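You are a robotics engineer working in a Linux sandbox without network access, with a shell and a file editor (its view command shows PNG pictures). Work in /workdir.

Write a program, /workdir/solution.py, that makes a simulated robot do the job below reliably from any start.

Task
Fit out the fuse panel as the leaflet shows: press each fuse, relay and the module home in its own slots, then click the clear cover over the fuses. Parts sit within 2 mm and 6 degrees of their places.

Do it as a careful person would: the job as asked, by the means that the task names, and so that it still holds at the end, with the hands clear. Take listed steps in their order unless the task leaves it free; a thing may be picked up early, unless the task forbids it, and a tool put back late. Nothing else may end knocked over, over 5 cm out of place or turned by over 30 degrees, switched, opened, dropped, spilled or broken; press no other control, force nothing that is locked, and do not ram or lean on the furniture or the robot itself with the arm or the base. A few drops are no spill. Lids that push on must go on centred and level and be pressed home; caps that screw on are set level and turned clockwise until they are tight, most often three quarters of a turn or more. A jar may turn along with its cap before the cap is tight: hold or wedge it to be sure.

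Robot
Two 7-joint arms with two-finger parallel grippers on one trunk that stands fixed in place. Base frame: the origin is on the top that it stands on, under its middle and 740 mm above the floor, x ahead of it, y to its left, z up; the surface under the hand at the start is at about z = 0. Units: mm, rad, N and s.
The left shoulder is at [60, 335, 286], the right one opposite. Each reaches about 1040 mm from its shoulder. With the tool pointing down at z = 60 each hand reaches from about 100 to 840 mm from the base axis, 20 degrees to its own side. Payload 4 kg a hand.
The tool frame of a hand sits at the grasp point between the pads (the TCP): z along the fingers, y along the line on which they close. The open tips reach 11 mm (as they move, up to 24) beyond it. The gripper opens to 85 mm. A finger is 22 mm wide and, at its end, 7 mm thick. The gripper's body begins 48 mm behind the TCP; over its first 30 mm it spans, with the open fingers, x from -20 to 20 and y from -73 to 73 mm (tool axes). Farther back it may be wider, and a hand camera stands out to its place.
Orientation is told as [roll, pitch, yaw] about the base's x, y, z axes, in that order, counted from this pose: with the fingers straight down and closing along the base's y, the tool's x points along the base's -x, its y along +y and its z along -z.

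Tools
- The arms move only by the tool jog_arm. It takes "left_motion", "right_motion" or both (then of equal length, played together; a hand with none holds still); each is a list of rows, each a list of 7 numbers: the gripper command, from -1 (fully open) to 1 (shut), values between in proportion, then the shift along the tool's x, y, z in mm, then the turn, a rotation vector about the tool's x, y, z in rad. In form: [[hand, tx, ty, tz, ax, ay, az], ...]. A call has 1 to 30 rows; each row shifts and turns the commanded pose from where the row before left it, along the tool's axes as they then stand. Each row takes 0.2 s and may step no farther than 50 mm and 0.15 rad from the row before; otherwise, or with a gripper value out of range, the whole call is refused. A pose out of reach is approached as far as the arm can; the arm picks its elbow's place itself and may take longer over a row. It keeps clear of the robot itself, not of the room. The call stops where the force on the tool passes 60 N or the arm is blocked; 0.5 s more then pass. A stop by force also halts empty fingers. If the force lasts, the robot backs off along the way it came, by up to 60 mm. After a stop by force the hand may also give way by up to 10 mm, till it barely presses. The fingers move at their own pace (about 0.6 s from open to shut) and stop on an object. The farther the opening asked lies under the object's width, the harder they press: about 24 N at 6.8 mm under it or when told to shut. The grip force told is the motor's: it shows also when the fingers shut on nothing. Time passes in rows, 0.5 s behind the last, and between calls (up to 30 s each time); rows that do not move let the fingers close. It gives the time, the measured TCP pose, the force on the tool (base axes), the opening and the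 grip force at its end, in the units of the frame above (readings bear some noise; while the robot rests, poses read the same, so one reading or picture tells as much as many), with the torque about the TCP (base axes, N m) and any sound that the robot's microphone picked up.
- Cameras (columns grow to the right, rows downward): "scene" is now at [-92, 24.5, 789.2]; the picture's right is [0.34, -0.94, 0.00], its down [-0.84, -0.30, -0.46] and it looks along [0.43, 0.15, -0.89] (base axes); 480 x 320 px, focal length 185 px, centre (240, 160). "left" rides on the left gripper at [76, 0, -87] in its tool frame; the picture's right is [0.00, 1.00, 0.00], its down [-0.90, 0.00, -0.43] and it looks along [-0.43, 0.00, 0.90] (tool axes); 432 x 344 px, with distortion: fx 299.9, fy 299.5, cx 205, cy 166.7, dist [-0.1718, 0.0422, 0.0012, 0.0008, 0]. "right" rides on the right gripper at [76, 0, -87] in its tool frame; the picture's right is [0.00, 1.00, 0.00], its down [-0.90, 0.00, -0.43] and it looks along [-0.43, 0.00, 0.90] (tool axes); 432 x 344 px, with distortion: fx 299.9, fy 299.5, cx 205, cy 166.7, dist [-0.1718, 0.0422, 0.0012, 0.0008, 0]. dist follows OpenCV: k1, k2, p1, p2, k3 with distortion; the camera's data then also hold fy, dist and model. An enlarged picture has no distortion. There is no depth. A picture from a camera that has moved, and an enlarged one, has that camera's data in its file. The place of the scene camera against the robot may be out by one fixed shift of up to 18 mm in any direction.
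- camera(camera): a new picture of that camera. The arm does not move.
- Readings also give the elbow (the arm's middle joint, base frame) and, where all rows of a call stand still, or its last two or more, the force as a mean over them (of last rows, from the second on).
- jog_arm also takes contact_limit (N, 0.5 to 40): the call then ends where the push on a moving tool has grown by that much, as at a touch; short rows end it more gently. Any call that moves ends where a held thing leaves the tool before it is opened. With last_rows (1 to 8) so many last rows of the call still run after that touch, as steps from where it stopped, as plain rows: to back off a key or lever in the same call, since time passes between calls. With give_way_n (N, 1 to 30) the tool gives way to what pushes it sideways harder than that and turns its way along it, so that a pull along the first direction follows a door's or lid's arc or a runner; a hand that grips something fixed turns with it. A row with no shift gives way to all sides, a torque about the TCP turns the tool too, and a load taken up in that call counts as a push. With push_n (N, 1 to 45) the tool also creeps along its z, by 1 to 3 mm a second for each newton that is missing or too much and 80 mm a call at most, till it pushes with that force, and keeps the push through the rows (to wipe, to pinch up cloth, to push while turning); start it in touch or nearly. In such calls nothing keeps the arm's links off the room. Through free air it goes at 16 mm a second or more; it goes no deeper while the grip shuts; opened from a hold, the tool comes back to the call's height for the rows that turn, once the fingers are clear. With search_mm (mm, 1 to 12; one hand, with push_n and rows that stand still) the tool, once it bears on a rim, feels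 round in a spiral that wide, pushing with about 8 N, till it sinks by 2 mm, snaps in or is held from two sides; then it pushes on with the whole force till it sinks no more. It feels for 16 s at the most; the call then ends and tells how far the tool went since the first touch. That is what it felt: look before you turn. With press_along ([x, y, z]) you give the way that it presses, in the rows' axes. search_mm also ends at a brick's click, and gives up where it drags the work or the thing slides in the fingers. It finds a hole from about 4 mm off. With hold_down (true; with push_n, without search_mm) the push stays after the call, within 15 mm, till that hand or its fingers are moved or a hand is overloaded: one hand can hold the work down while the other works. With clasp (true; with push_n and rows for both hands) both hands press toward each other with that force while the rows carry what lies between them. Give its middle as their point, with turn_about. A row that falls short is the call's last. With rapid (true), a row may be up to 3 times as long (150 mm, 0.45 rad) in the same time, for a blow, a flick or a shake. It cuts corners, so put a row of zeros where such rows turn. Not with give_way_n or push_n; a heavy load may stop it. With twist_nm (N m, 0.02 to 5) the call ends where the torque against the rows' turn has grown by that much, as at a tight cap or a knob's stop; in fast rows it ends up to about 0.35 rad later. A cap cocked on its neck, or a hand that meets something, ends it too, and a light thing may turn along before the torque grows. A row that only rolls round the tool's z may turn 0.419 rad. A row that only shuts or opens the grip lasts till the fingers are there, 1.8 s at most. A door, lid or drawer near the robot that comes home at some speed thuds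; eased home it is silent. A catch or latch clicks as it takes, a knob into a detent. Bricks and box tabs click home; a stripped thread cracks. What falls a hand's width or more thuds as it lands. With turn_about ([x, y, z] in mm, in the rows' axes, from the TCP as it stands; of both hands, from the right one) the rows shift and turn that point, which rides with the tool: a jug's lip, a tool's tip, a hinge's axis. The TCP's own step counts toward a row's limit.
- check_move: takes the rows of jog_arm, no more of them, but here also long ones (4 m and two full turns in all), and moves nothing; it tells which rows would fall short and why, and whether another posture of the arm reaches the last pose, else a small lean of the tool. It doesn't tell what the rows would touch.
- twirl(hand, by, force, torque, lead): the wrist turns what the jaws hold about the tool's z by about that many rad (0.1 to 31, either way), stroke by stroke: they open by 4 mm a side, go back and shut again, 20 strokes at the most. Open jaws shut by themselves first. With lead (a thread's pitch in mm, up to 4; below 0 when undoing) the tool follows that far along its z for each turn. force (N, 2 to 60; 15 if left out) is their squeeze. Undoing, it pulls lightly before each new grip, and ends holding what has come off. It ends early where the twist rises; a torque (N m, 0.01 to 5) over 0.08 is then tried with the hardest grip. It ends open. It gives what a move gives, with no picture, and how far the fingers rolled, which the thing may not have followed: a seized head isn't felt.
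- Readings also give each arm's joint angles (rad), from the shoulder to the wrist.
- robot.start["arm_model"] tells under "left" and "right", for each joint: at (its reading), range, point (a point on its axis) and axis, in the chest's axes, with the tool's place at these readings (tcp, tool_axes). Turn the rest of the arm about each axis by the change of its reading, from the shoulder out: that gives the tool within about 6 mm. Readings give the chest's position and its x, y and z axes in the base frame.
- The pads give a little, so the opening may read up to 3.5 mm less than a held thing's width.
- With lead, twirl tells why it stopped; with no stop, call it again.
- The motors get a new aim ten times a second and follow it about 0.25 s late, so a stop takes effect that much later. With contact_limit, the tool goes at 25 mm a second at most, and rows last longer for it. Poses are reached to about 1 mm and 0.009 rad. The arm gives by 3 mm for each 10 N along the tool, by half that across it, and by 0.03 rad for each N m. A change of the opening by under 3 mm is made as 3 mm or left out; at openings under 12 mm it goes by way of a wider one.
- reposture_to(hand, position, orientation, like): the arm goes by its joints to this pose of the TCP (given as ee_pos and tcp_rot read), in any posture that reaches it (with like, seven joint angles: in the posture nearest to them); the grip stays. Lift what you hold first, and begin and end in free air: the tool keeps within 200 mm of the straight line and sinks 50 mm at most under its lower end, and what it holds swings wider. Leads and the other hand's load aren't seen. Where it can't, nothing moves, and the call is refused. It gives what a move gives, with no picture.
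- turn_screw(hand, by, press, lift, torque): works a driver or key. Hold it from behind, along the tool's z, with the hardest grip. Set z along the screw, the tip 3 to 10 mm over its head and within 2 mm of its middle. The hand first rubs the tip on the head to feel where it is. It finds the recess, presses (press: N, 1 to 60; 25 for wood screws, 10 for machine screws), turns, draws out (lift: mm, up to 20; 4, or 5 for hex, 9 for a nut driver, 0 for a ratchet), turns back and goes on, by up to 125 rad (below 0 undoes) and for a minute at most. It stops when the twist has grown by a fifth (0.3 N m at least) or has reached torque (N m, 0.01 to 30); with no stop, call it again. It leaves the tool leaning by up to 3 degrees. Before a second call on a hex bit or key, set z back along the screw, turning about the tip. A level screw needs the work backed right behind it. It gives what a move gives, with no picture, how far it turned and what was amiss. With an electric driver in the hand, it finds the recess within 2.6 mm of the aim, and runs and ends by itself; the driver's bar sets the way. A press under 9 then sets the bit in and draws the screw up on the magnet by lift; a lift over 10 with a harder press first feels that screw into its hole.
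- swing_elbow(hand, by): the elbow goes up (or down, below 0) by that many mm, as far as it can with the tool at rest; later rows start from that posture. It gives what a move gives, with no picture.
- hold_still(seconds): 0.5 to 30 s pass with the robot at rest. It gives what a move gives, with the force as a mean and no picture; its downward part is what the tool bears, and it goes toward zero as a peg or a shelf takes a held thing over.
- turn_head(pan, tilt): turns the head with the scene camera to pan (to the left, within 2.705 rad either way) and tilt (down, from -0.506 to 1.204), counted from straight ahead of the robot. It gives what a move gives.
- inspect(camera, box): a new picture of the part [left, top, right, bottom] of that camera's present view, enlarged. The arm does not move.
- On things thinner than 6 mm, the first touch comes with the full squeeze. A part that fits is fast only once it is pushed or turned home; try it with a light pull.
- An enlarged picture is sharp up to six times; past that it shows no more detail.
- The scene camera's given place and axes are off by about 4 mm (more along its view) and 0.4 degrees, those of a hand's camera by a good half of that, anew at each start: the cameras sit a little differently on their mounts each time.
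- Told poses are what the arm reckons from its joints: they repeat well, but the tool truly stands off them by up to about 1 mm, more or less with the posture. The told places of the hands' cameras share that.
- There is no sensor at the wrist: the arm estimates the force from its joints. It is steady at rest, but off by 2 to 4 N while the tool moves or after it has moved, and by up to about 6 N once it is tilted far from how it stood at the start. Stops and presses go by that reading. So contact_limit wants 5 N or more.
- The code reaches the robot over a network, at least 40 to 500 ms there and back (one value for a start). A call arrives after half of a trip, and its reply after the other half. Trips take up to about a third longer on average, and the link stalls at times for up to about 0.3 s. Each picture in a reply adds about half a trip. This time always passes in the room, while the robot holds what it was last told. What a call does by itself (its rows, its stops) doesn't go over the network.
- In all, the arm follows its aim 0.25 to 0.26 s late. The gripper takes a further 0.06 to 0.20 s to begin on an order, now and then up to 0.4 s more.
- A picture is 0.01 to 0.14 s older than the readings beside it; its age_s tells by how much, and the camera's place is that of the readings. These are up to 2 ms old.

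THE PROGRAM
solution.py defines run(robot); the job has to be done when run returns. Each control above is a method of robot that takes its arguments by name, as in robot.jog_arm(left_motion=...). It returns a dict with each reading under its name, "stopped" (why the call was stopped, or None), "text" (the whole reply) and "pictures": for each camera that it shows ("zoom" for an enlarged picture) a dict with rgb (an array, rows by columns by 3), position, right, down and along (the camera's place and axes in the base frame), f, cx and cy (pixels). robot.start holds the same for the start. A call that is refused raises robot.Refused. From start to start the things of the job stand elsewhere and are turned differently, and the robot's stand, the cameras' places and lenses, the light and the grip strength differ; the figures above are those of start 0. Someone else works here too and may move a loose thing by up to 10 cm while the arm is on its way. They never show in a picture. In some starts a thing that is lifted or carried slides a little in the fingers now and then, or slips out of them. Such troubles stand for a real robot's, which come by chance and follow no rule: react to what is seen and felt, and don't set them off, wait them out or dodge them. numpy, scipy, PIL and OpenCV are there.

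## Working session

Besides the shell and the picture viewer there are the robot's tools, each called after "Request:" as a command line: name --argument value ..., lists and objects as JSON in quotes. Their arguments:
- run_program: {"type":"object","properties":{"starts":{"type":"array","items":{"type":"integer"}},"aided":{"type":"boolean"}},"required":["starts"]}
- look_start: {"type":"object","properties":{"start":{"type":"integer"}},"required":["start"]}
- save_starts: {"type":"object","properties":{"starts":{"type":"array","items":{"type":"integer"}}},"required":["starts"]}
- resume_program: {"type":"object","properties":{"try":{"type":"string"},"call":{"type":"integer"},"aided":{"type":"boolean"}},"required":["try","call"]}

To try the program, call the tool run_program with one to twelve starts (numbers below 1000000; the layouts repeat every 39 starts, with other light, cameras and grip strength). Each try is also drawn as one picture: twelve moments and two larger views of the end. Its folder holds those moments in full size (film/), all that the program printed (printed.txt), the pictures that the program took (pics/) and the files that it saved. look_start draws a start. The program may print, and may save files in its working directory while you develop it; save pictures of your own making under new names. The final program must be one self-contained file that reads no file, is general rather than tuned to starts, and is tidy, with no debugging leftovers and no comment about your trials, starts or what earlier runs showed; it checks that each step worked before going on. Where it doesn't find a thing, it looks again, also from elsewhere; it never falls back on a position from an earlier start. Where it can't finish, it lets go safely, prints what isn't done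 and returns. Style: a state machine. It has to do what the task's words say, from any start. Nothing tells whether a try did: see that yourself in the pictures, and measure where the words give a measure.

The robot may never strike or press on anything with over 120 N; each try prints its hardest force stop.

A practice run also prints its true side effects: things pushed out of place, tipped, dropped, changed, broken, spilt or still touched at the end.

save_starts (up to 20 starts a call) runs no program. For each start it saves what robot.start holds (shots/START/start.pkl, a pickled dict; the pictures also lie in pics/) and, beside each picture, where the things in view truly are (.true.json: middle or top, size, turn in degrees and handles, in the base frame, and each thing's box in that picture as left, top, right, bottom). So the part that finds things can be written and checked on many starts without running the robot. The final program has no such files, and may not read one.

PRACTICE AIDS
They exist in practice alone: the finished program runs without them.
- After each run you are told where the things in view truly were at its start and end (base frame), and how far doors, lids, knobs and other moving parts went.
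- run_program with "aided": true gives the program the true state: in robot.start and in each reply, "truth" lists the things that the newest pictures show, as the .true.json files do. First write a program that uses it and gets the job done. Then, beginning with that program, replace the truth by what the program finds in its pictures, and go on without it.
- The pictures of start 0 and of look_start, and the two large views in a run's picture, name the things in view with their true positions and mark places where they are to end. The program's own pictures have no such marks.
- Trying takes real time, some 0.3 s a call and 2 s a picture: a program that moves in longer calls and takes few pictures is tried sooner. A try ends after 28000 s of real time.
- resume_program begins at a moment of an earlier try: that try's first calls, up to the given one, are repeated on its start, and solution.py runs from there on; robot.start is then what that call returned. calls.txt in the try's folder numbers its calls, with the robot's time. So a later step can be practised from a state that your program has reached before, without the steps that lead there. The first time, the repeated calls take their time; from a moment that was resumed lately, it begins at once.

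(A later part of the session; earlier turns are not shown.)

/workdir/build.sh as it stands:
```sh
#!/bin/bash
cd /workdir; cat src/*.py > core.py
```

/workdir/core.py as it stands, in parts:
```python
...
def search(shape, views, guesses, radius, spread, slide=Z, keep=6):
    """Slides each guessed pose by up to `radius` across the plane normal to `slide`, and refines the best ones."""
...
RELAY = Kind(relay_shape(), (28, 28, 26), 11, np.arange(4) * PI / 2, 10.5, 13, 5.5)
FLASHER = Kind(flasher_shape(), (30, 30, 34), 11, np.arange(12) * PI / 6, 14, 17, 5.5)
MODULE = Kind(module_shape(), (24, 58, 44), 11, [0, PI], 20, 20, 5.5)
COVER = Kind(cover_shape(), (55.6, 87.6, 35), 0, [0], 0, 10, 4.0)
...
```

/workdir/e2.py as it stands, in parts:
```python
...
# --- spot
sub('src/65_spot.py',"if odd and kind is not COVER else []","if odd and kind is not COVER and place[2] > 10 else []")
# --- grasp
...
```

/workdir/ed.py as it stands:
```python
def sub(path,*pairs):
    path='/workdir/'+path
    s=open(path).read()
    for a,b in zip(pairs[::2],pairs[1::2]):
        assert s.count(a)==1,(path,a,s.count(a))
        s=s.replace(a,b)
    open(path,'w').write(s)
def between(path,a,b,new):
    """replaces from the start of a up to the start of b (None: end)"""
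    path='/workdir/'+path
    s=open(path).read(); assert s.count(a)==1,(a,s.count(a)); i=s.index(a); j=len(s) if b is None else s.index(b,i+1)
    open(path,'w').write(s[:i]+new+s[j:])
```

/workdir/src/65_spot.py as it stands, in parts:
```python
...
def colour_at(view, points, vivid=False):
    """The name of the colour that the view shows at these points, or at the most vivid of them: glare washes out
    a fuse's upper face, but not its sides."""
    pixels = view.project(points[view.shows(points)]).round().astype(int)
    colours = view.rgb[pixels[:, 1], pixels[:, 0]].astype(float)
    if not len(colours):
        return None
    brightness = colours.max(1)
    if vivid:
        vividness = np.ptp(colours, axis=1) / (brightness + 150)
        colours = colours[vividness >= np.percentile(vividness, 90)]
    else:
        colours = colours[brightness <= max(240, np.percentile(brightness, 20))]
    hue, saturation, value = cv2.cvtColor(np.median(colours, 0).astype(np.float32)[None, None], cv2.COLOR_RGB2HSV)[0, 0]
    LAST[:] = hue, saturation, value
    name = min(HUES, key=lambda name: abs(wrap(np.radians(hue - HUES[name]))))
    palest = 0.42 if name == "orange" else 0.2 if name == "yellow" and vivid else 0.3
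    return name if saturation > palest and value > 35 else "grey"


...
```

```bash
cd /workdir && cat src/30_fit.py | head -90; grep -h "FOUND relay" runs/0{23,24,25,30}_*/printed.txt | head -5; grep -h "held " runs/030_start49/printed.txt | head -3
```

```text
# --------------------------------------------------------------------------------------- fitting models to pictures

class View:
    """An undistorted picture with its camera's pose and the things known to stand in front of it."""

    def __init__(self, picture, camera, blockers=()):
        self.rgb = np.ascontiguousarray(picture["rgb"])
        self.focal = picture["f"]
        self.centre = np.array([picture["cx"], picture["cy"]]) - 0.5
        self.camera = camera
        self.blockers = list(blockers)
        self.size = np.array(self.rgb.shape[1::-1])
        red, green, blue = np.moveaxis(np.log(self.rgb.astype(np.float32) + 18), 2, 0)
        self.tones = np.dstack([(red + green + blue) / 3, 1.2 * (red - green), 1.2 * (blue - (red + green) / 2)])
        self.blurs = {}

    @property
    def eye(self):
        return self.camera[:3, 3]

    def moved(self, by, blockers=()):
        """The same view told in another frame, with further blockers given in that frame."""
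        view = copy.copy(self)
        view.camera = by @ self.camera
        view.blockers = [(shape, by @ where) for shape, where in self.blockers] + list(blockers)
        return view

    def blurred(self, sigma):
        if sigma not in self.blurs:
            self.blurs[sigma] = cv2.GaussianBlur(self.tones, (0, 0), sigma)
        return self.blurs[sigma]

    def project(self, points):
        local = (np.asarray(points, float) - self.eye) @ self.camera[:3, :3]
        return self.centre + self.focal * local[..., :2] / np.maximum(local[..., 2:], 1)

    def pixel_size(self, points):
        return (points - self.eye) @ self.camera[:3, 2] / self.focal

    def on_level(self, pixels, height):
        """Where the rays through these pixels meet a horizontal plane."""
        slopes = (np.asarray(pixels, float) - self.centre) / self.focal
        rays = np.concatenate([slopes, np.ones_like(slopes[..., :1])], -1) @ self.camera[:3, :3].T
        return self.eye + rays * (height - self.eye[2]) / np.minimum(rays[..., 2:], -1e-3)

    def shows(self, points, border=3):
        pixels = self.project(points)
        clear = ((pixels > border) & (pixels < self.size - 1 - border)).all(1)
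        for shape, where in self.blockers:
            back = inverse(where)
            clear &= ~shape.hides(apply(back, points), apply(back, self.eye), 0.8)
        return clear

    def edges_of(self, shape, where):
        """Points, pixels, pixel normals, weights and key flags of a model's visible edge samples."""
        points, along, weights, keys = shape.seen_from(apply(inverse(where), self.eye))
        points = apply(where, points)
        clear = self.shows(points)
        points, along = points[clear], along[clear] @ where[:3, :3].T
        pixels = self.project(points)
        run = self.project(points + 0.1 * along) - pixels
        weights = weights[clear] * np.minimum(1, length(run) * 10 * self.pixel_size(points))
        return points, pixels, unit(run[:, ::-1] * (1, -1)), weights, keys[clear]

    def find_edges(self, pixels, normals, reach):
        """For each sample the offset along its normal to the likeliest edge within reach, and its strength (0 to 1)."""
        sigma = 1.2 if reach < 9 else 2.0
        steps = np.arange(-int(reach) - 3, int(reach) + 4)
        across = pixels[:, None] + steps[:, None] * normals[:, None]
        along = normals[:, None, ::-1] * (1, -1)
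        lanes = [cv2.remap(self.blurred(sigma), (across + along * side).astype(np.float32), None, cv2.INTER_LINEAR,
                           borderMode=cv2.BORDER_REPLICATE) for side in (-2, 0, 2)]
        profile = sum(lanes) / 3
        slope = length(profile[:, 2:] - profile[:, :-2])
        skew = length(lanes[2] - lanes[0])[:, 2:-2] / 2
        before, peak, after = slope[:, :-2], slope[:, 1:-1], slope[:, 2:]
        height = np.maximum(peak - 0.7 * skew, 0) * sigma / 1.2
        strength = height ** 2 / (height ** 2 + 0.035 ** 2) * ((peak >= before) & (peak > after))
        merit = strength * (height + 1e-6) ** 0.25 * np.exp(-0.5 * (steps[2:-2] / (0.6 * reach)) ** 2)
        best = np.arange(len(pixels)), merit.argmax(1)
        curve = np.maximum(2 * peak[best] - before[best] - after[best], 1e-6)
        return steps[2:-2][best[1]] + np.clip((after[best] - before[best]) / (2 * curve), -0.5, 0.5), strength[best]


class Fit:
    """A fitted pose, with the share of its edges that the pictures bear out: of all, of the contacts' and of those
    that run across the picture."""
```

```bash
cd /workdir && cat devlog.py; grep -h "FOUND" runs/030_start49/printed.txt | head -8; python - <<'E'
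import re,glob
import numpy as np
d={}
for f in glob.glob('runs/0[12]*_start*/printed.txt')+glob.glob('runs/030*/printed.txt'):
    for l in open(f):
        m=re.search(r'FOUND (RELAY|relay|FLASHER|flasher|COVER|cover|MODULE|module) (\w+) \[\s*([\d.]+)\s+([\d.]+)\s+([\d.]+)\s*\]',l)
        if m: d.setdefault((m[1],m[2]),[]).append([float(m[i]) for i in (3,4,5)])
for k,v in d.items():
    v=np.array(v); print(k,len(v)); print(np.percentile(v,[0,5,50,95,100],axis=0).round(2).T)
E
```

```text
"""dev logging: Wrap(robot), note(), log()"""
import core,pickle,numpy as np,cv2,time,traceback
from vis import overlay,mont,vec
class Wrap:
    def __init__(s,r): s.r=r; s.start=r.start; s.Refused=r.Refused; s.n=0; s.last=None; s.truth={}; s.see(r.start); ROB.append(s)
    def see(s,r):
        for t in r.get('truth') or []:
            k=t['name']
            if k=='black relay':
                o=[n for n in s.truth if n.startswith(k)]
                near=[n for n in o if np.hypot(*np.subtract(s.truth[n]['centre'],t['centre'])[:2])<20]
                k=near[0] if near else k+str(len(o))
            s.truth[k]=t
    def __getattr__(s,k):
        f=getattr(s.r,k)
        def g(**kw):
            r=f(**kw); s.n+=1; s.last=r
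            if r['pictures']: s.see(r)
            for p in r['pictures'].values(): p['rgb']=np.ascontiguousarray(p['rgb']); PICS.append((s.n+1,p['rgb'])); del PICS[:-12]
            if k=='jog_arm':
                t=r['text']; extra=[l for l in t.split('\n') if not l.startswith(('left','right','time_s','chest','head'))]
                if extra: log('   >',' | '.join(extra)[:260])
            return r
        return g
PICS=[]; DUMP=open('views.pkl','wb'); SH=[]; ROB=[]; LOG=open('log.txt','w'); VIEWS=[]
def log(*a):
    a=[round(float(x),2) if isinstance(x,(float,np.floating)) else x for x in a]
    print(f'[{ROB[0].n}]' if ROB else '',*a,file=LOG,flush=True)
def note(text,fit,view,shape,ref=None):
    log(text,f'#{len(SH)} s={fit.score:.2f} k={fit.key_score:.2f}',vec(fit.pose) if ref is None else vec(core.inverse(ref)@fit.pose))
    n=[n for n,r in PICS if r is view.rgb]
    pickle.dump(dict(i=len(SH),text=text,pic=n[0] if n else None,camera=view.camera,blockers=[(name_of(b),w) for b,w in view.blockers],shape=name_of(shape),pose=fit.pose),DUMP); DUMP.flush()
    SH.append(overlay(view,[(shape,fit.pose)],1.0,f'{len(SH)} {text} {fit.score:.2f}'))
    cv2.imwrite(f'n{len(SH)-1:03d}.jpg',SH[-1],[1,88]); SH[-1]=None
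def name_of(b):
    for k,v in vars(core).items():
        if v is b: return k
        if isinstance(v,core.Kind) and v.shape is b: return k+'.shape'
    return 'hand_shape(%.1f)'%max(0,2*np.abs(b.corners[:,1]).min())
def show(view,items,text=''):
    SH.append(overlay(view,items,1.0,f'{len(SH)} {text}')); cv2.imwrite(f'n{len(SH)-1:03d}.jpg',SH[-1],[1,88])
core.log,core.note,core.vec,core.show=log,note,vec,show
core.print=lambda t: print(t) if t.startswith(('Not done','The fuse')) else None
```

```bash
cd /workdir && cat dev_main.py; python - <<'E'
import re,glob
import numpy as np
d={}
for f in glob.glob('runs/02*_start*/log.txt')+glob.glob('runs/030*/log.txt'):
    for l in open(f):
        m=re.search(r'FOUND (RELAY|relay|FLASHER|flasher|COVER|cover|MODULE|module) (\w+) \[\s*([\d.]+)\s+([\d.]+)\s+([\d.]+)\s*\]',l)
        if m: d.setdefault((m[1],m[2]),[]).append([float(m[i]) for i in (3,4,5)])
for k,v in d.items():
    v=np.array(v); print(k,len(v)); print(np.percentile(v,[0,5,50,95,100],axis=0).round(2).T)
E
```

```text
import sys,os; sys.path.insert(0,'/workdir')
import core,devlog
def run(robot): core.run(devlog.Wrap(robot))
('cover', 'grey') 44
[[2.1180e+01 2.3430e+01 3.9920e+01 2.4206e+02 3.4000e+02]
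 [3.0000e-02 4.0000e-02 1.3000e-01 2.4000e-01 3.2000e-01]
 [9.0000e+01 9.0600e+01 1.3550e+02 2.1425e+02 2.3100e+02]]
('module', 'orange') 50
[[ 15.93  17.27  19.7   23.41  26.18]
 [  0.47   0.52   0.64   0.79   0.84]
 [122.   130.48 186.   228.15 245.  ]]
('relay', 'grey') 114
[[0.0000e+00 0.0000e+00 2.1600e+02 3.3350e+02 3.5647e+02]
 [0.0000e+00 2.0000e-02 6.0000e-02 1.7000e-01 2.6000e-01]
 [2.4000e+01 4.1650e+01 7.4500e+01 1.1435e+02 1.4100e+02]]
('flasher', 'grey') 67
[[0.000e+00 0.000e+00 2.100e+02 3.168e+02 3.400e+02]
 [1.000e-02 2.000e-02 5.000e-02 1.400e-01 2.000e-01]
 [8.200e+01 8.700e+01 1.130e+02 1.537e+02 1.630e+02]]
('relay', 'blue') 46
[[215.59 219.07 222.04 224.21 227.  ]
 [  0.35   0.41   0.55   0.66   0.72]
 [ 84.   118.25 163.   224.75 240.  ]]
```

```bash
cd /workdir && python - <<'E'
import re,glob
import numpy as np
np.set_printoptions(suppress=True,linewidth=150)
d={}
for f in glob.glob('runs/02*_start*/log.txt')+glob.glob('runs/030*/log.txt'):
    step=None
    for l in open(f):
        m=re.search(r'===== (.*)',l)
        if m: step=m[1]
        m=re.search(r'FOUND (relay|flasher|cover|module) (\w+) \[\s*([\d.]+)\s+([\d.]+)\s+([\d.]+)\s*\]',l)
        if m: d.setdefault((m[1],m[2]),[]).append([float(m[i]) for i in (3,4,5)])
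        m=re.search(r'held \w+ ([\w/]+) \[\s*([\d.]+)\s+([\d.]+)\s+([\d.]+)\s*\]',l)
        if m and step and 'relay (' in step: d.setdefault(('held',step[:5]),[]).append([float(m[i]) for i in (2,3,4)])
for k,v in d.items():
    v=np.array(v); c=v[:,1]*v[:,2]; print(k,len(v),'chroma',np.percentile(c,[0,1,5,50,95,99,100]).round(1), 'sat',np.percentile(v[:,1],[0,1,5,50,95,99,100]).round(2),'viv',np.percentile(c/(v[:,2]+150),[0,1,5,50,95,99,100]).round(2))
E
```

```text
('cover', 'grey') 44 chroma [ 3.4  3.4  4.7 17.3 32.4 37.2 39.3] sat [0.03 0.03 0.04 0.13 0.24 0.3  0.32] viv [0.01 0.01 0.02 0.06 0.11 0.12 0.12]
('module', 'orange') 50 chroma [ 83.   85.4  91.2 114.5 158.5 168.8 173.2] sat [0.47 0.47 0.52 0.64 0.79 0.82 0.84] viv [0.27 0.27 0.29 0.35 0.43 0.44 0.45]
('relay', 'grey') 114 chroma [ 0.   0.7  0.9  4.  13.8 21.3 33.8] sat [0.   0.01 0.02 0.06 0.17 0.2  0.26] viv [0.   0.   0.   0.02 0.06 0.08 0.12]
('flasher', 'grey') 67 chroma [ 0.9  1.   1.8  5.6 20.2 25.5 27.7] sat [0.01 0.01 0.02 0.05 0.14 0.19 0.2 ] viv [0.   0.   0.01 0.02 0.07 0.09 0.09]
('relay', 'blue') 46 chroma [ 53.8  56.3  60.1  85.6 125.3 153.9 162. ] sat [0.35 0.37 0.41 0.55 0.66 0.69 0.72] viv [0.19 0.19 0.21 0.28 0.35 0.4  0.43]
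('held', 'black') 245 chroma [ 0.   0.   1.   5.8 22.8 28.5 31.8] sat [0.   0.   0.03 0.13 0.29 0.35 0.45] viv [0.   0.   0.01 0.03 0.1  0.12 0.13]
('held', 'blue ') 122 chroma [ 11.9  14.8  16.6  51.9  81.6  95.3 102.6] sat [0.18 0.26 0.36 0.55 0.63 0.66 0.68] viv [0.06 0.07 0.09 0.21 0.28 0.31 0.31]
```

```bash
cd /workdir && python - <<'E'
from ed import *
sub('src/65_spot.py','''    return name if saturation > palest and value > 35 else "grey"''','''    faintest = 0.06 if vivid else 0.15
    return name if saturation > palest and saturation * value / (value + 150) > faintest else "grey"''')
E
./build.sh; cat src/50_hand.py src/90_plug.py
```

```text
# --------------------------------------------------------------------------------------------------------- one hand

WRIST_LENGTH, ARM_LENGTH = 309.5, 722.0
JOINT_STIFFNESS = np.array([1.2e6] * 4 + [3e5] * 3)


class Setback(Exception):
    """A step did not work; the state machine decides how to go on."""


class Hand:
    """One arm with its gripper and camera."""

    def __init__(self, robot, readings, name):
        self.robot, self.readings, self.name = robot, readings, name
        self.side = 1 if name == "left" else -1
        self.shoulder = np.array([60.0, 335.0 * self.side, 286.0])
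        self.lens = robot.start["pictures"][name]
        self.mount = CAMERA_MOUNT
        self.asked_opening = 85.0
        self.sighted = None
        self.heard = []
        self.rest = pointing_down(self.shoulder + (250, 230 * self.side, 60), 0.7 * self.side)

    @property
    def pose(self):
        """The tool's pose. A picture's camera data tell it more exactly than the readings do."""
        if self.sighted is not None:
            return self.sighted
        axes = Rotation.from_euler("xyz", self.readings[self.name + "_tcp_rot"]).as_matrix()
        return pose(self.readings[self.name + "_ee_pos"], axes * (-1, 1, -1))

    @property
    def joints(self):
        return np.array(self.readings[self.name + "_joint angles"])

    @property
    def opening(self):
        return self.readings[self.name + "_grip_width"]

    @property
    def force(self):
        return np.array(self.readings[self.name + "_ft_force"], float)

    @property
    def shape(self):
        return hand_shape(round(self.opening, 1))

    @property
    def looks(self):
        return pad_shape(round(self.opening, 1))

    @property
    def is_holding(self):
        return self.asked_opening == 0 and self.opening > 2.5

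    @property
    def snapped(self):
        return self.heard[-1:] in (["snap"], ["click"])

    @property
    def give(self):
        """How far, and which way, the tool yields to each newton that pushes it up."""
        model, bent, joints = self.robot.start["arm_model"][self.name], np.eye(4), []
        for angle, at, point, axis in zip(self.joints, model["at"], np.array(model["point"]), model["axis"]):
            joints.append((apply(bent, point), bent[:3, :3] @ axis))
            bent = bent @ pose(point) @ turn(axis, angle - at) @ pose(-point)
        levers = np.array([np.cross(axis, apply(bent, model["tcp"]) - point) for point, axis in joints])
        return levers.T @ (levers[:, 2] / JOINT_STIFFNESS) + 0.16 * (Z + self.pose[2, 2] * self.pose[:3, 2])

    def motion(self, rows):
        grip = 1 - 2 * self.asked_opening / 85
        return {self.name + "_motion": [[grip] + [float(value) for value in row] for row in rows]}

    def jog(self, rows, **options):
        """Plays the rows and tells why they were stopped, if they were."""
        for first in range(0, len(rows), 30):
            reply = self.robot.jog_arm(**self.motion(rows[first:first + 30]), **options)
            self.readings.update(reply)
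            self.sighted = None
            self.heard += re.findall(r"snap|click|pop", "".join(re.findall(r"heard:.*", reply["text"])))
            if reply["stopped"]:
                return reply["stopped"]
        return None

    def grip(self, opening):
        self.asked_opening = float(np.clip(opening, 0, 85))
        self.jog([np.zeros(6)])

    def move(self, *goals, pace=45.0, **options):
        """Goes through the poses on straight lines, `pace` mm a row at most."""
        return self.jog(rows_through(subdivided([self.pose, *goals], pace)), **options)

    def set_down(self):
        """Lowers what the hand holds till it touches, and lets go."""
        self.move(shift(z=-self.pose[2, 3]) @ self.pose, pace=2.5, contact_limit=6)
        self.grip(self.opening + 12)
        self.move(self.pose @ shift(z=-45), pace=10)

    def press(self, home, stall, forces):
        """Pushes the tool down to `home` against a resistance that begins `stall` mm above it, with one force after
        the other till something snaps, and eases off. The arm's give is made up for, so that the push is straight."""
        give, aim = self.give, self.pose
        path = [shift(z=stall) @ home, pose(Z * stall - give * 12) @ home]
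        for force in forces:
            path.append(pose(-give * force) @ home)
            stopped = self.jog(rows_through(subdivided([aim, *path], 3.0)))
            if stopped:
                raise Setback(f"the push was stopped ({stopped})")
            aim, path = path[-1], []
            log("push", force, vec(inverse(home) @ self.pose)[:3] * (1, 1, -1), self.force, self.heard)
            if self.snapped:
                break
        self.jog(rows_through([aim, self.pose]))

    def bearings(self, tool):
        """A pose told as the wrist's distance and heading from the shoulder, the TCP's height, the turn of the
        wrist and the lean of the tool. Paths that are straight in these keep the joints within their ranges."""
        wrist = apply(tool, -WRIST_LENGTH * Z) - self.shoulder
        lean = unit(np.cross(-Z, tool[:3, 2])) * np.arccos(np.clip(-tool[2, 2], -1, 1))
        roll = wrap(heading_of((turn(lean, -1) @ tool)[:3, 0]) - heading_of(wrist))
        return np.r_[length(wrist[:2]), heading_of(wrist), tool[2, 3], roll, lean]

    def pose_at(self, bearings):
        distance, heading, height, roll = bearings[:4]
        tool = turn(bearings[4:], 1) @ pointing_down((0, 0, 0), heading + roll)
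        place = self.shoulder + distance * toward(heading) + WRIST_LENGTH * tool[:3, 2]
        return pose((place[0], place[1], height)) @ tool

    def route(self, goal, height):
        """The poses of a way that rises to the height, swings round the shoulder and comes down to the goal."""
        start, end = self.bearings(self.pose), self.bearings(goal)
        wound = -self.side * self.joints[6]
        start[3] = wound + wrap(start[3] - wound)
        if abs(end[3] - start[3]) > PI and abs(end[3]) > 3.0:
            end[3] = start[3] + wrap(end[3] - start[3])
        for bearings in (start, end):
            bearings[2] = max(bearings[2], height)
            rise = apply(self.pose_at(bearings), -WRIST_LENGTH * Z)[2] - self.shoulder[2]
            bearings[0] = min(bearings[0], np.sqrt(ARM_LENGTH ** 2 - rise ** 2))
        count = 1 + int(length((end - start) * (0.01, 4, 0, 1.5, 2, 2, 2)))
        return [self.pose_at(start + (end - start) * k / count) for k in range(count + 1)] + [goal]

    def travel(self, route):
        goal = route[-1]
        stopped = self.move(*route)
        if not stopped and not self.is_at(goal):
            stopped = self.move(goal)
        if stopped or not self.is_at(goal):
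            raise Setback(f"the {self.name} hand did not get where it was sent ({stopped})")

    def untwist(self):
        """Brings the arm back to its usual posture, elbow up and wrist bent down, while the tool stays where it is."""
        if self.joints[5] < 0 or np.abs(wrap(self.joints[[2, 4]])).max() > 1.2:
            log("untwist", self.name, self.joints)
            start = self.robot.start[self.name + "_joint angles"]
            like = [float(angle) for angle in (self.joints[0], start[1], 0, start[3], 0, start[5], 0)]
            self.readings.update(self.robot.reposture_to(
                hand=self.name, position=list(self.readings[self.name + "_ee_pos"]),
                orientation=list(self.readings[self.name + "_tcp_rot"]), like=like))
            self.sighted = None
            log("untwisted", self.joints)

    def is_at(self, goal):
        distance, angle = apart(self.pose, goal)
        return distance < 4 and angle < 0.04

    def spans(self, tool, margin=0.0):
        """Whether the arm's length suits a pose."""
        return 250 + margin < length(apply(tool, -WRIST_LENGTH * Z) - self.shoulder) < ARM_LENGTH - margin

    def strain(self, tool):
        """How near a pose takes the arm to being stretched out or folded up (0 to 1)."""
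        return abs(length(apply(tool, -WRIST_LENGTH * Z) - self.shoulder) - 470) / 250

    def reaches(self, route):
        """Whether the arm can go through these poses."""
        try:
            rows = rows_through([self.pose, *route])
            return "fall short" not in self.robot.check_move(**self.motion(rows))["text"]
        except self.robot.Refused:
            return False

    def picture(self, point, radius):
        """An enlarged picture of a ball round a point that is given in the tool's frame."""
        local = apply(inverse(self.mount), point)
        slope = local[:2] / max(local[2], 1)
        spread = min(slope @ slope, 2.0)
        bend = self.lens.get("dist", (0, 0))
        middle = (self.lens["cx"], self.lens["cy"]) + self.lens["f"] * slope * (
            1 + bend[0] * spread + bend[1] * spread ** 2)
        picture = enlarged(self.robot, self.name, middle, self.lens["f"] * radius / max(local[2], 1))
        self.sighted = told_camera(picture) @ inverse(CAMERA_MOUNT)
        return picture

    def look(self, point, radius, blockers=()):
        """A view of a ball round a point, in the base frame."""
        picture = self.picture(apply(inverse(self.pose), point), radius)
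        return View(picture, self.pose @ self.mount, [(self.looks, self.pose), *blockers])

    def look_in_hand(self, point, radius):
        """The same in the tool's frame."""
        return View(self.picture(point, radius), self.mount, [(self.looks, np.eye(4))])

    def calibrate(self):
        """Finds how the camera really sits on the gripper from pictures of the finger pads."""
        count = 0
        for opening in (60, 45, 85):
            self.grip(opening)
            view = View(self.picture((6, 0, 4), opening / 2 + 10), self.mount)
            guesses = [pose(self.mount[:3, 2] * depth) for depth in (-6, -3, 0, 3, 6)]
            fit = search(self.looks, [view], guesses, 2 if count else 8,
                         (4, 4, 4, 0.001, 0.001, 0.003), slide=self.mount[:3, 2])[0]
            if fit.score > 0.55:
                count += 1
                self.mount = turn(rotvec(fit.pose), -1 / count) @ pose(-fit.pose[:3, 3] / count) @ self.mount
        return count > 1


def told_camera(picture):
    return frame(picture["position"], picture["right"], picture["along"])


def enlarged(robot, camera, middle, half_height):
    size = np.array(robot.start["pictures"][camera]["rgb"].shape[1::-1])
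    half = size / size[1] * np.clip(half_height, size[1] / 12, size[1] / 2)
    middle = np.clip(middle, half, size - half)
    box = [int(round(edge)) for edge in np.r_[middle - half, middle + half]]
    return robot.inspect(camera=camera, box=box)["pictures"]["zoom"]


def subdivided(poses, pace):
    """The poses with enough others between them that each step makes a row."""
    steps = [poses[0]]
    for end in poses[1:]:
        start = steps[-1]
        twist, way = rotvec(start[:3, :3].T @ end[:3, :3]), end[:3, 3] - start[:3, 3]
        count = int(np.ceil(max(length(way) / pace, length(twist) / 0.145) - 1e-4))
        steps += [pose(way * k / count) @ start @ turn(twist, k / count) for k in range(1, count + 1)]
    return steps if len(steps) > 1 else steps * 2


def rows_through(poses):
    steps = [inverse(start) @ end for start, end in zip(poses, poses[1:])]
    return [np.r_[step[:3, 3], rotvec(step)] for step in steps]

    # ----------------------------------------------------------------------------------------------------- plugging

    def refit_panel(self, hand):
        standing = [(thing.kind.shape, thing.pose) for thing in self.bench.things]
        view = hand.look(self.seat[:3, 3], 45 + 25 * (self.kind is COVER),
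                         [*standing, (self.kind.shape, hand.pose @ self.held)])
        level = pose(self.bench.panel[:3, 3] * (1, 1, 0)) @ turn(Z, heading_of(self.bench.panel[:3, 0]))
        fit = max((refine(PANEL, [view], shift(x, y) @ self.bench.panel, (2, 2, 0.3, 0.002, 0.002, 0.005), 2.0, level)
                   for x, y in itertools.product((0, -2, 2), repeat=2)), key=lambda fit: fit.merit)
        note("panel", fit, view, PANEL, self.bench.panel)
        if fit.score < 0.45:
            raise Setback("the panel is not where it was")
        self.bench.panel = fit.pose

    def has_slid(self):
        """Whether the part's edges have left the places where they were when it was measured."""
        view = self.own_view()
        fit = Fit(self.kind.shape, [view], self.own_fit.pose)
        note(f"own c={fit.cross_score:.2f}/{self.own_fit.cross_score:.2f}", fit, view, self.kind.shape, self.own_fit.pose)
        return fit.cross_score < 0.55 * self.own_fit.cross_score

    def plug(self):
        """Lines the part up over its seat and pushes it in."""
        hand, kind = self.holder, self.kind
        clear = kind.reach or BLOCK_TOP - PANEL_TOP + FUSE.height
        seats = self.seatings(hand, self.held)
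        if not seats:
            raise Setback("the hand does not reach the seat with the part held so")
        flip = inverse(self.seat) @ seats[0]

        def tool_at(height):
            return self.seat @ shift(z=height) @ flip @ inverse(self.held)

        self.plug_tries += 1
        self.send(hand, tool_at(clear + 25))
        for gap in (9, 2.5):
            if self.plug_tries < 3 and self.has_slid():
                hand.move(tool_at(clear + 25))
                return self.show
            self.refit_panel(hand)
            if hand.move(tool_at(clear + gap), pace=5, contact_limit=8):
                raise Setback("something is in the way over the seat")
        grip_depth = apply(inverse(self.held), hand.shape.corners)[:, 2].min()
        if grip_depth > kind.height - 2.5 or self.held[2, 2] > -0.8 or clearance(
                hand.shape, tool_at(1), self.bench.low_obstacles(self.seat[:3, 3])) < 0:
            raise Setback("the part sits badly in the fingers")
        hand.picture(apply(self.held, kind.centre), kind.radius)
        log("off", vec(inverse(flip) @ inverse(self.seat) @ hand.pose @ self.held), kind.height - grip_depth, hand.joints)
        hand.heard = []
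        hand.press(tool_at(0), kind.stall, (17, 21, 25))
        if not hand.snapped and not self.stands_in_seat():
            hand.move(shift(z=clear + 10) @ hand.pose, pace=5)
            if self.plug_tries > 3 or not hand.is_holding:
                raise Setback("the part does not go into its slots")
            return self.show
        hand.grip(max(13, hand.opening + 5))
        hand.move(hand.pose @ shift(z=-kind.height - 6), pace=8)
        return self.press_home

    def stands_in_seat(self):
        """Whether the held part has gone so far into its slots that it will stay there by itself."""
        hand, kind = self.holder, self.kind
        view = self.own_view().moved(inverse(self.seat) @ hand.pose, [(PANEL, pose(-np.array(self.step.seat)))])
        now = inverse(self.seat) @ hand.pose @ self.held
        heading = turn(Z, round(heading_of(now[:3, 0]) / PI) * PI)
        fits = [refine(kind.shape, [view], shift(z=height) @ heading, (0.3, 0.3, 2, 0.02, 0.02, 0.01), 1.5)
                for height in np.arange(0, 13, 2.0)]
        fit = max(fits, key=lambda fit: fit.score)
        note("stands", fit, view, kind.shape)
        return fit.score > 0.5 and fit.pose[2, 3] < (3.0 if kind is FUSE else kind.stall + 2)

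    def press_home(self):
        """Presses on the part's top with shut fingers and feels whether it is all the way down."""
        hand, kind = self.holder, self.kind
        self.last_seen = self.seat[:3, 3]
        top = pointing_down(apply(self.seat, Z * (kind.height - 0.8)), heading_of(hand.pose[:3, 0]))
        top = top @ fingertip(0, np.arcsin(hand.pose[2, 0]), 50)
        hand.move(shift(z=kind.stall + 6) @ top)
        hand.grip(0)
        hand.move(shift(z=-4) @ top, pace=2, contact_limit=5)
        height = hand.pose[2, 3] - top[2, 3]
        log("touch", height, hand.heard)
        if height > -2.5:
            hand.press(top, max(height, 0), (25, 32, 40))
            height = hand.pose[2, 3] - top[2, 3]
        hand.move(shift(z=30) @ top)
        log("pressed", height, hand.heard)
        if abs(height) > (2.5 if hand.snapped else 1.0):
            raise Setback("the part is not home")
        self.bench.fitted.append(self.step)
        return self.choose

    # ------------------------------------------------------------------------------------------- when things go wrong

    def recover(self):
        """Frees the hands; lays a held part down, and has a part that was lost or missed looked for anew."""
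        if self.bench.panel is None or self.step is None:
            return self.survey if self.bench.panel is not None else self.prepare
        keeper = self.holder if self.holder and self.thing is None and self.holder.is_holding else None
        if self.holder and not keeper and self.thing is None and self.holder.asked_opening == 0:
            self.last_seen = self.holder.pose[:3, 3]
        for hand in self.hands:
            if hand is not keeper and not hand.is_at(hand.rest):
                hand.grip(max(hand.asked_opening, hand.opening + 6))
                hand.move(hand.pose @ shift(z=-45), pace=10)
        if self.thing in self.bench.loose:
            self.bench.loose.remove(self.thing)
        self.thing, self.holder = None, keeper
        if keeper and self.setbacks_in_a_row < 5:
            keeper.move(shift(z=25) @ keeper.pose, pace=10)
            return self.put_down
        if keeper:
            keeper.set_down()
            self.last_seen = keeper.pose[:3, 3]
        return self.choose

    def finish(self):
        """Lets go, takes the hands away and tells what is left undone."""
        for hand in self.hands:
            try:
                if hand.is_holding:
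                    hand.set_down()
                self.park(hand)
            except (Setback, self.robot.Refused) as setback:
                print(f"the {hand.name} hand could not be parked: {setback}")
        undone = [step.name for step in LEAFLET if step not in self.bench.fitted]
        print("Not done: " + ", ".join(undone) if undone else "The fuse panel is fitted out.")
        log("END", undone, self.readings["time_s"], [(t["name"], t["centre"][2]) for t in self.robot.truth.values() if "cover" in t["name"]])


def run(robot):
    Job(robot).run()


NAMES = {FUSE: "fuse", RELAY: "relay", FLASHER: "flasher", MODULE: "module", COVER: "cover"}
```

```bash
cd /workdir && cat src/60_bench.py src/70_grasp.py
```

```text
# -------------------------------------------------------------------------------------------------------- the bench

MEETING_PLACE = np.array([130.0, 0.0, 95.0])


class Thing:
    """A part as it was last seen."""

    def __init__(self, kind, colour, where):
        self.kind, self.colour, self.pose = kind, colour, where

    @property
    def place(self):
        return apply(self.pose, self.kind.centre)

    def covers(self, place, eye):
        """Whether a place that is seen from the eye may be a spot on this part."""
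        back = inverse(self.pose)
        return self.kind.shape.hides(apply(back, [place + 5 * unit(place - eye)]), apply(back, eye), 2)[0]


class Bench:
    """Where everything is known to be."""

    def __init__(self):
        self.panel = self.sheet = None
        self.loose, self.fitted, self.taken_places = [], [], []

    def seat(self, step):
        return self.panel @ pose(step.seat)

    @property
    def things(self):
        return self.loose + [Thing(step.kind, step.colour, self.seat(step)) for step in self.fitted]

    @property
    def furniture(self):
        found = [(FEET, np.eye(4)), (SURROUNDINGS, self.panel), (SHEET, self.sheet)]
        return [(shape, where) for shape, where in found if where is not None]

    @property
    def tall_obstacles(self):
        return [(BENCH_TOP, np.eye(4))] + self.furniture

    def low_obstacles(self, place, *without):
        return [(FIXTURE, self.panel)] + [(thing.kind.shape, thing.pose) for thing in self.things
                                          if thing not in without and length(thing.place[:2] - place[:2]) < 130]

    def obstacles(self, place, *without):
        return self.tall_obstacles + self.low_obstacles(place, *without)

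    def explains(self, place, colour, eye, doubting):
        """Whether a spot belongs to a known part. In doubt, a loose one counts only if its colour is the same."""
        return any(thing.covers(place, eye) and not (doubting and thing in self.loose and thing.colour != colour)
                   for thing in self.things)

    def floor(self, kind, points):
        """The height of the highest surface that could bear a kind of part under each point, give or take a few mm."""
        supports = [(FIXTURE, self.panel)] + [(thing.kind.shape, thing.pose) for thing in self.things
                                              if thing.kind.radius > kind.radius]
        heights, sky = np.zeros(len(points)), 200
        for shape, where in supports:
            enter, leave = shape.crossings(apply(inverse(where), points * (1, 1, 0) + sky * Z), -where[2:3, :3])
            tops = np.where(enter < leave, sky - enter, 0)
            tops[points[:, 2:] < tops - np.clip(0.3 * tops, 3, 7)] = 0
            heights = np.maximum(heights, tops.max(1))
        return heights

    def footing(self, kind, view, place):
        """The point of support of a part that the view shows at a place."""
        rise, levels = kind.size[0] / 2, np.arange(60.0, -1, -1)
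        feet = np.array([view.on_level(view.project(place), level + rise) for level in levels]) - rise * Z
        return feet[np.argmax(self.floor(kind, feet) >= levels - 0.5)]

    def settled(self, kind, where, eye):
        """A fitted pose slid along the line of sight till it rests on what lies under it."""
        corners = apply(where, kind.shape.corners)
        gap = (corners[:, 2] - self.floor(kind, corners)).min()
        sight = apply(where, kind.centre) - eye
        return pose(-sight * gap / sight[2]) @ where if abs(gap) < 4 + length(sight) / 100 else where

    def free_places(self, hands):
        """Places on the bare bench that the hands reach well, the roomiest first."""
        places = apply(self.panel, list(itertools.product(range(-150, 190, 20), range(-340, 341, 20), [8.0])))
        room = np.full(len(places), 55.0)
        for shape, where in self.furniture + [(FIXTURE, self.panel)] + [
                (thing.kind.shape, thing.pose) for thing in self.loose]:
            room = np.minimum(room, shape.clearance(apply(inverse(where), places)))
        for place in self.taken_places:
            room = np.minimum(room, length(places - place) - 50)
        stretch = np.max([np.abs(length(places[:, :2] - hand.shoulder[:2]) - 470) for hand in hands], 0)
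        merits = (room - 0.03 * length(places - apply(self.panel, MEETING_PLACE)) - np.maximum(stretch - 170, 0)
                  - np.maximum(130 - FEET.clearance(places), 0))
        return places[np.argsort(-merits)] * (1, 1, 0)

    def ways_out(self, thing, off_centre):
        """The level shifts by which a part can be dragged without running into anything, the roomiest end first.
        A part that is pressed off its centre tips over when it is drawn to that side."""
        low, corners = self.low_obstacles(thing.place, thing), apply(thing.pose, thing.kind.shape.corners) + 1.5 * Z
        ring = np.array([(thing.kind.radius + gap) * toward(angle) for gap in (0, 8, 16, 24)
                         for angle in np.arange(12) * PI / 6])
        tall, found = self.furniture, []

        def room(points, obstacles):
            return np.min([shape.clearance(apply(inverse(where), points)) for shape, where in obstacles], 0)

        for heading in np.arange(16) * PI / 8:
            for distance in range(5, 81, 5):
                way = distance * toward(heading)
                if room(corners + way, low + tall).min() < min(0, room(corners, low + tall).min()) - 0.3:
                    break
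                end = (thing.place + way)[None]
                crowding = (room(end * (1, 1, 0) + ring + (self.floor(thing.kind, end)[0] + 2) * Z, low + tall) < 0).mean()
                cost = 100 * crowding - 0.3 * min(room(end, tall)[0], 100) + 0.05 * distance
                found.append((cost + 25 * max(off_centre @ toward(heading), 0), way))
        return [way for _, way in sorted(found, key=lambda entry: entry[0]) if length(way) > 14]


# -------------------------------------------------------------------------------------------------- choosing a grasp

PLUG, OFFER, FETCH, DRAG = "plug", "offer", "fetch", "drag"
TIP_TRIM, LEAST_CLEARANCE = 2.0, 1.2
MOST_LEAN = 0.85
PLUG_LEANS = (0, 0.25, -0.25, 0.4, -0.4)


class Grasp:
    """A way to take a part: to plug it in as it is held, to offer it to the other hand, or only to fetch it."""

    def __init__(self, purpose, tool, width, handle, back, cost):
        self.purpose, self.tool, self.width, self.cost = purpose, tool, width, cost
        self.handle, self.back, self.opening = handle, back, 0.0
        self.off_centre = np.zeros(3)

    @property
    def share(self):
        """How much of the piece that is gripped lies between the pads."""
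        inside = apply(inverse(self.tool), self.handle)
        return ((np.abs(inside[:, 0]) < PAD_HALF - 0.3) & (inside[:, 2] < tip_depth(self.width) - 1)).mean()

    def fit_in(self, thing, obstacles):
        """Draws the hand back and narrows it till it touches nothing else; tells whether a hold is left."""
        if self.purpose == DRAG:
            return clearance(whole_hand_shape(0), self.tool, obstacles) >= LEAST_CLEARANCE
        while self.share >= 0.22:
            room = clearance(whole_hand_shape(round(self.width), TIP_TRIM), self.tool, obstacles)
            for play in (12, 7, 4.5) if room >= LEAST_CLEARANCE else ():
                room = clearance(whole_hand_shape(round(self.width + play), TIP_TRIM), self.tool,
                                 obstacles + [(thing.kind.shape, thing.pose)])
                if room >= LEAST_CLEARANCE:
                    self.opening = self.width + play
                    return True
            self.tool = pose(self.back * np.clip(LEAST_CLEARANCE + 0.05 - room, 0.3, 2)) @ self.tool
        return False


def grasps_of(thing):
    """All the ways to take a part, whatever stands round it."""
    kind, where = thing.kind, thing.pose
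    upright = where[2, 2] > 0.8
    if kind is FLASHER and abs(where[2, 2]) < 0.7:
        where = where @ turn(Z, heading_of(where[2, :2]))
    size = RIB_SIZE if kind is COVER and upright else kind.size
    centre = Z * (kind.height - size[2] / 2)
    axes, found = where[:3, :3].T, []
    for closing, facing in itertools.product(range(3), (1, -1)):
        down = max({0, 1, 2} - {closing}, key=lambda index: abs(axes[index, 2]))
        side = 3 - closing - down
        contacts = kind.reach * (closing == 2)
        width = size[closing] + contacts
        if abs(axes[closing, 2]) > 0.5 or width > 70:
            continue
        square = frame(apply(where, centre - Z * contacts / 2), facing * axes[side],
                       -np.sign(axes[down, 2]) * axes[down])
        depth, handle = min(size[down] / 2 + 1.5, 9), apply(where, centre + CELLS * size)
        if kind is FLASHER and side == 2:
            handle = apply(square, CELLS * (kind.height, kind.size[0], 4) + 2.5 * Z)
        ways = [(FETCH, along * size[side], depth, lean, 5 + 2 * abs(along) + 6 * (contacts > 0) + width / 50)
                for along in ((0, 0.5, -0.5, 0.9, -0.9) if kind is FUSE else (0, 0.3, -0.3))
                for lean in (0, 0.3, -0.3, 0.6, -0.55, 0.8, 1.1)]
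        any_side = kind in (RELAY, FLASHER)
        if upright and (closing == 0 or any_side):
            ways += [(PLUG, 0, kind.plug_cover - size[2] / 2 + 3 * abs(lean), lean, 0) for lean in PLUG_LEANS]
        if side == 2 and facing == -1 and kind is not COVER and (closing == 1 or any_side):
            along = kind.height / 2 - kind.pick_cover + PAD_HALF
            ways += [(OFFER, along, depth, lean, 1) for lean in ((0,) if kind is FUSE else (0, 0.2, -0.2))]
        for purpose, along, depth, lean, cost in ways:
            tool = square @ shift(along, 0, depth) @ fingertip(width, lean)
            if tool[2, 2] < (-0.4 if purpose == FETCH else -0.7):
                awry = laying_down(kind, inverse(tool) @ where)[1] if purpose == FETCH else 0
                cost += 3 * abs(lean) + 2 * (lean < -0.5 or lean > 0.7) + 5 * awry
                found.append(Grasp(purpose, tool, width, handle, -square[:3, 2], cost))
    return found + drags_of(thing)


def drags_of(thing):
    """The ways to set the shut fingertips on a part, to drag it out of a tight place."""
    body = apply(thing.pose, thing.kind.centre + CELLS * thing.kind.size / 0.9)
    found = []
    for heading, lean, along in itertools.product(np.arange(12) * PI / 6, (0, 0.3, 0.6, 0.85, 1.1, -0.5), (0, 1, -1)):
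        place = thing.place + along * (3.5 if lean else 9) * toward(heading)
        place[2] = body[length(body[:, :2] - place[:2]) < (6 if lean else 11), 2].max(initial=thing.place[2])
        tool = pointing_down(place, heading) @ fingertip(0, lean, 50)
        found.append(Grasp(DRAG, tool, 0, body, Z, 9 + abs(lean) + 3 * (lean > 0.7) + abs(along)))
        found[-1].off_centre = (place - thing.place) * bool(lean)
    return found


def laying_down(kind, held):
    """The turn of the tool, from pointing down, that brings a held part nearest to its usual resting pose, and the
    angle that is still missing then. The tool can't lean as far toward its camera as away from it."""
    ups = [Z] if kind is COVER else [X, -X] + [Y, -Y] * (kind is RELAY)
    if kind is FLASHER:
        ups = [side * unit((held[2, :3] + 1e-3 * held[0, :3]) * (1, 1, 0)) for side in (1, -1)]
    options = []
    for up in ups @ held[:3, :3].T:
        angle, axis = np.arccos(np.clip(-up[2], -1, 1)), unit(np.cross(up, -Z) + 1e-6 * Y)
        lean = min(angle, MOST_LEAN + 0.3 * min(axis[1], 0))
        options.append((axis * lean, angle - lean))
    return min(options, key=lambda option: option[1] + 0.1 * length(option[0]))


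def pinched(kind, held):
    """The nearest pose in which a part sits square and centred between the pads."""
    across = held[1, :3]
    square = np.where(np.abs(across) == np.abs(across).max(), across, 0)
    if kind is FLASHER and not square[2]:
        square = across * (1, 1, 0)
    middle = apply(held, kind.shape.middle)
    return pose(middle * (1, 0, 1)) @ turn(np.cross(held[:3, :3] @ unit(square), Y), 1) @ pose(-middle) @ held


def plug_grip(kind, part, cover, closing, lean):
    """The tool's pose with the fingers over the top `cover` mm of a part, closing as near along `closing` as the
    part's sides allow."""
    sides = {RELAY: (X, Y, -X, -Y), FLASHER: (closing @ part[:3, :3] * (1, 1, 0),)}.get(kind, (X, -X))
    side = max((part[:3, :3] @ unit(side) for side in sides), key=lambda side: side @ closing)
    square = frame(apply(part, Z * (kind.height - cover)), np.cross(side, -part[:3, 2]), -part[:3, 2])
    return square @ fingertip(kind.size[0], lean)
```

```bash
cd /workdir && cp dev_main.py solution.py && python -c "import core"
```

```text
(no output)
```

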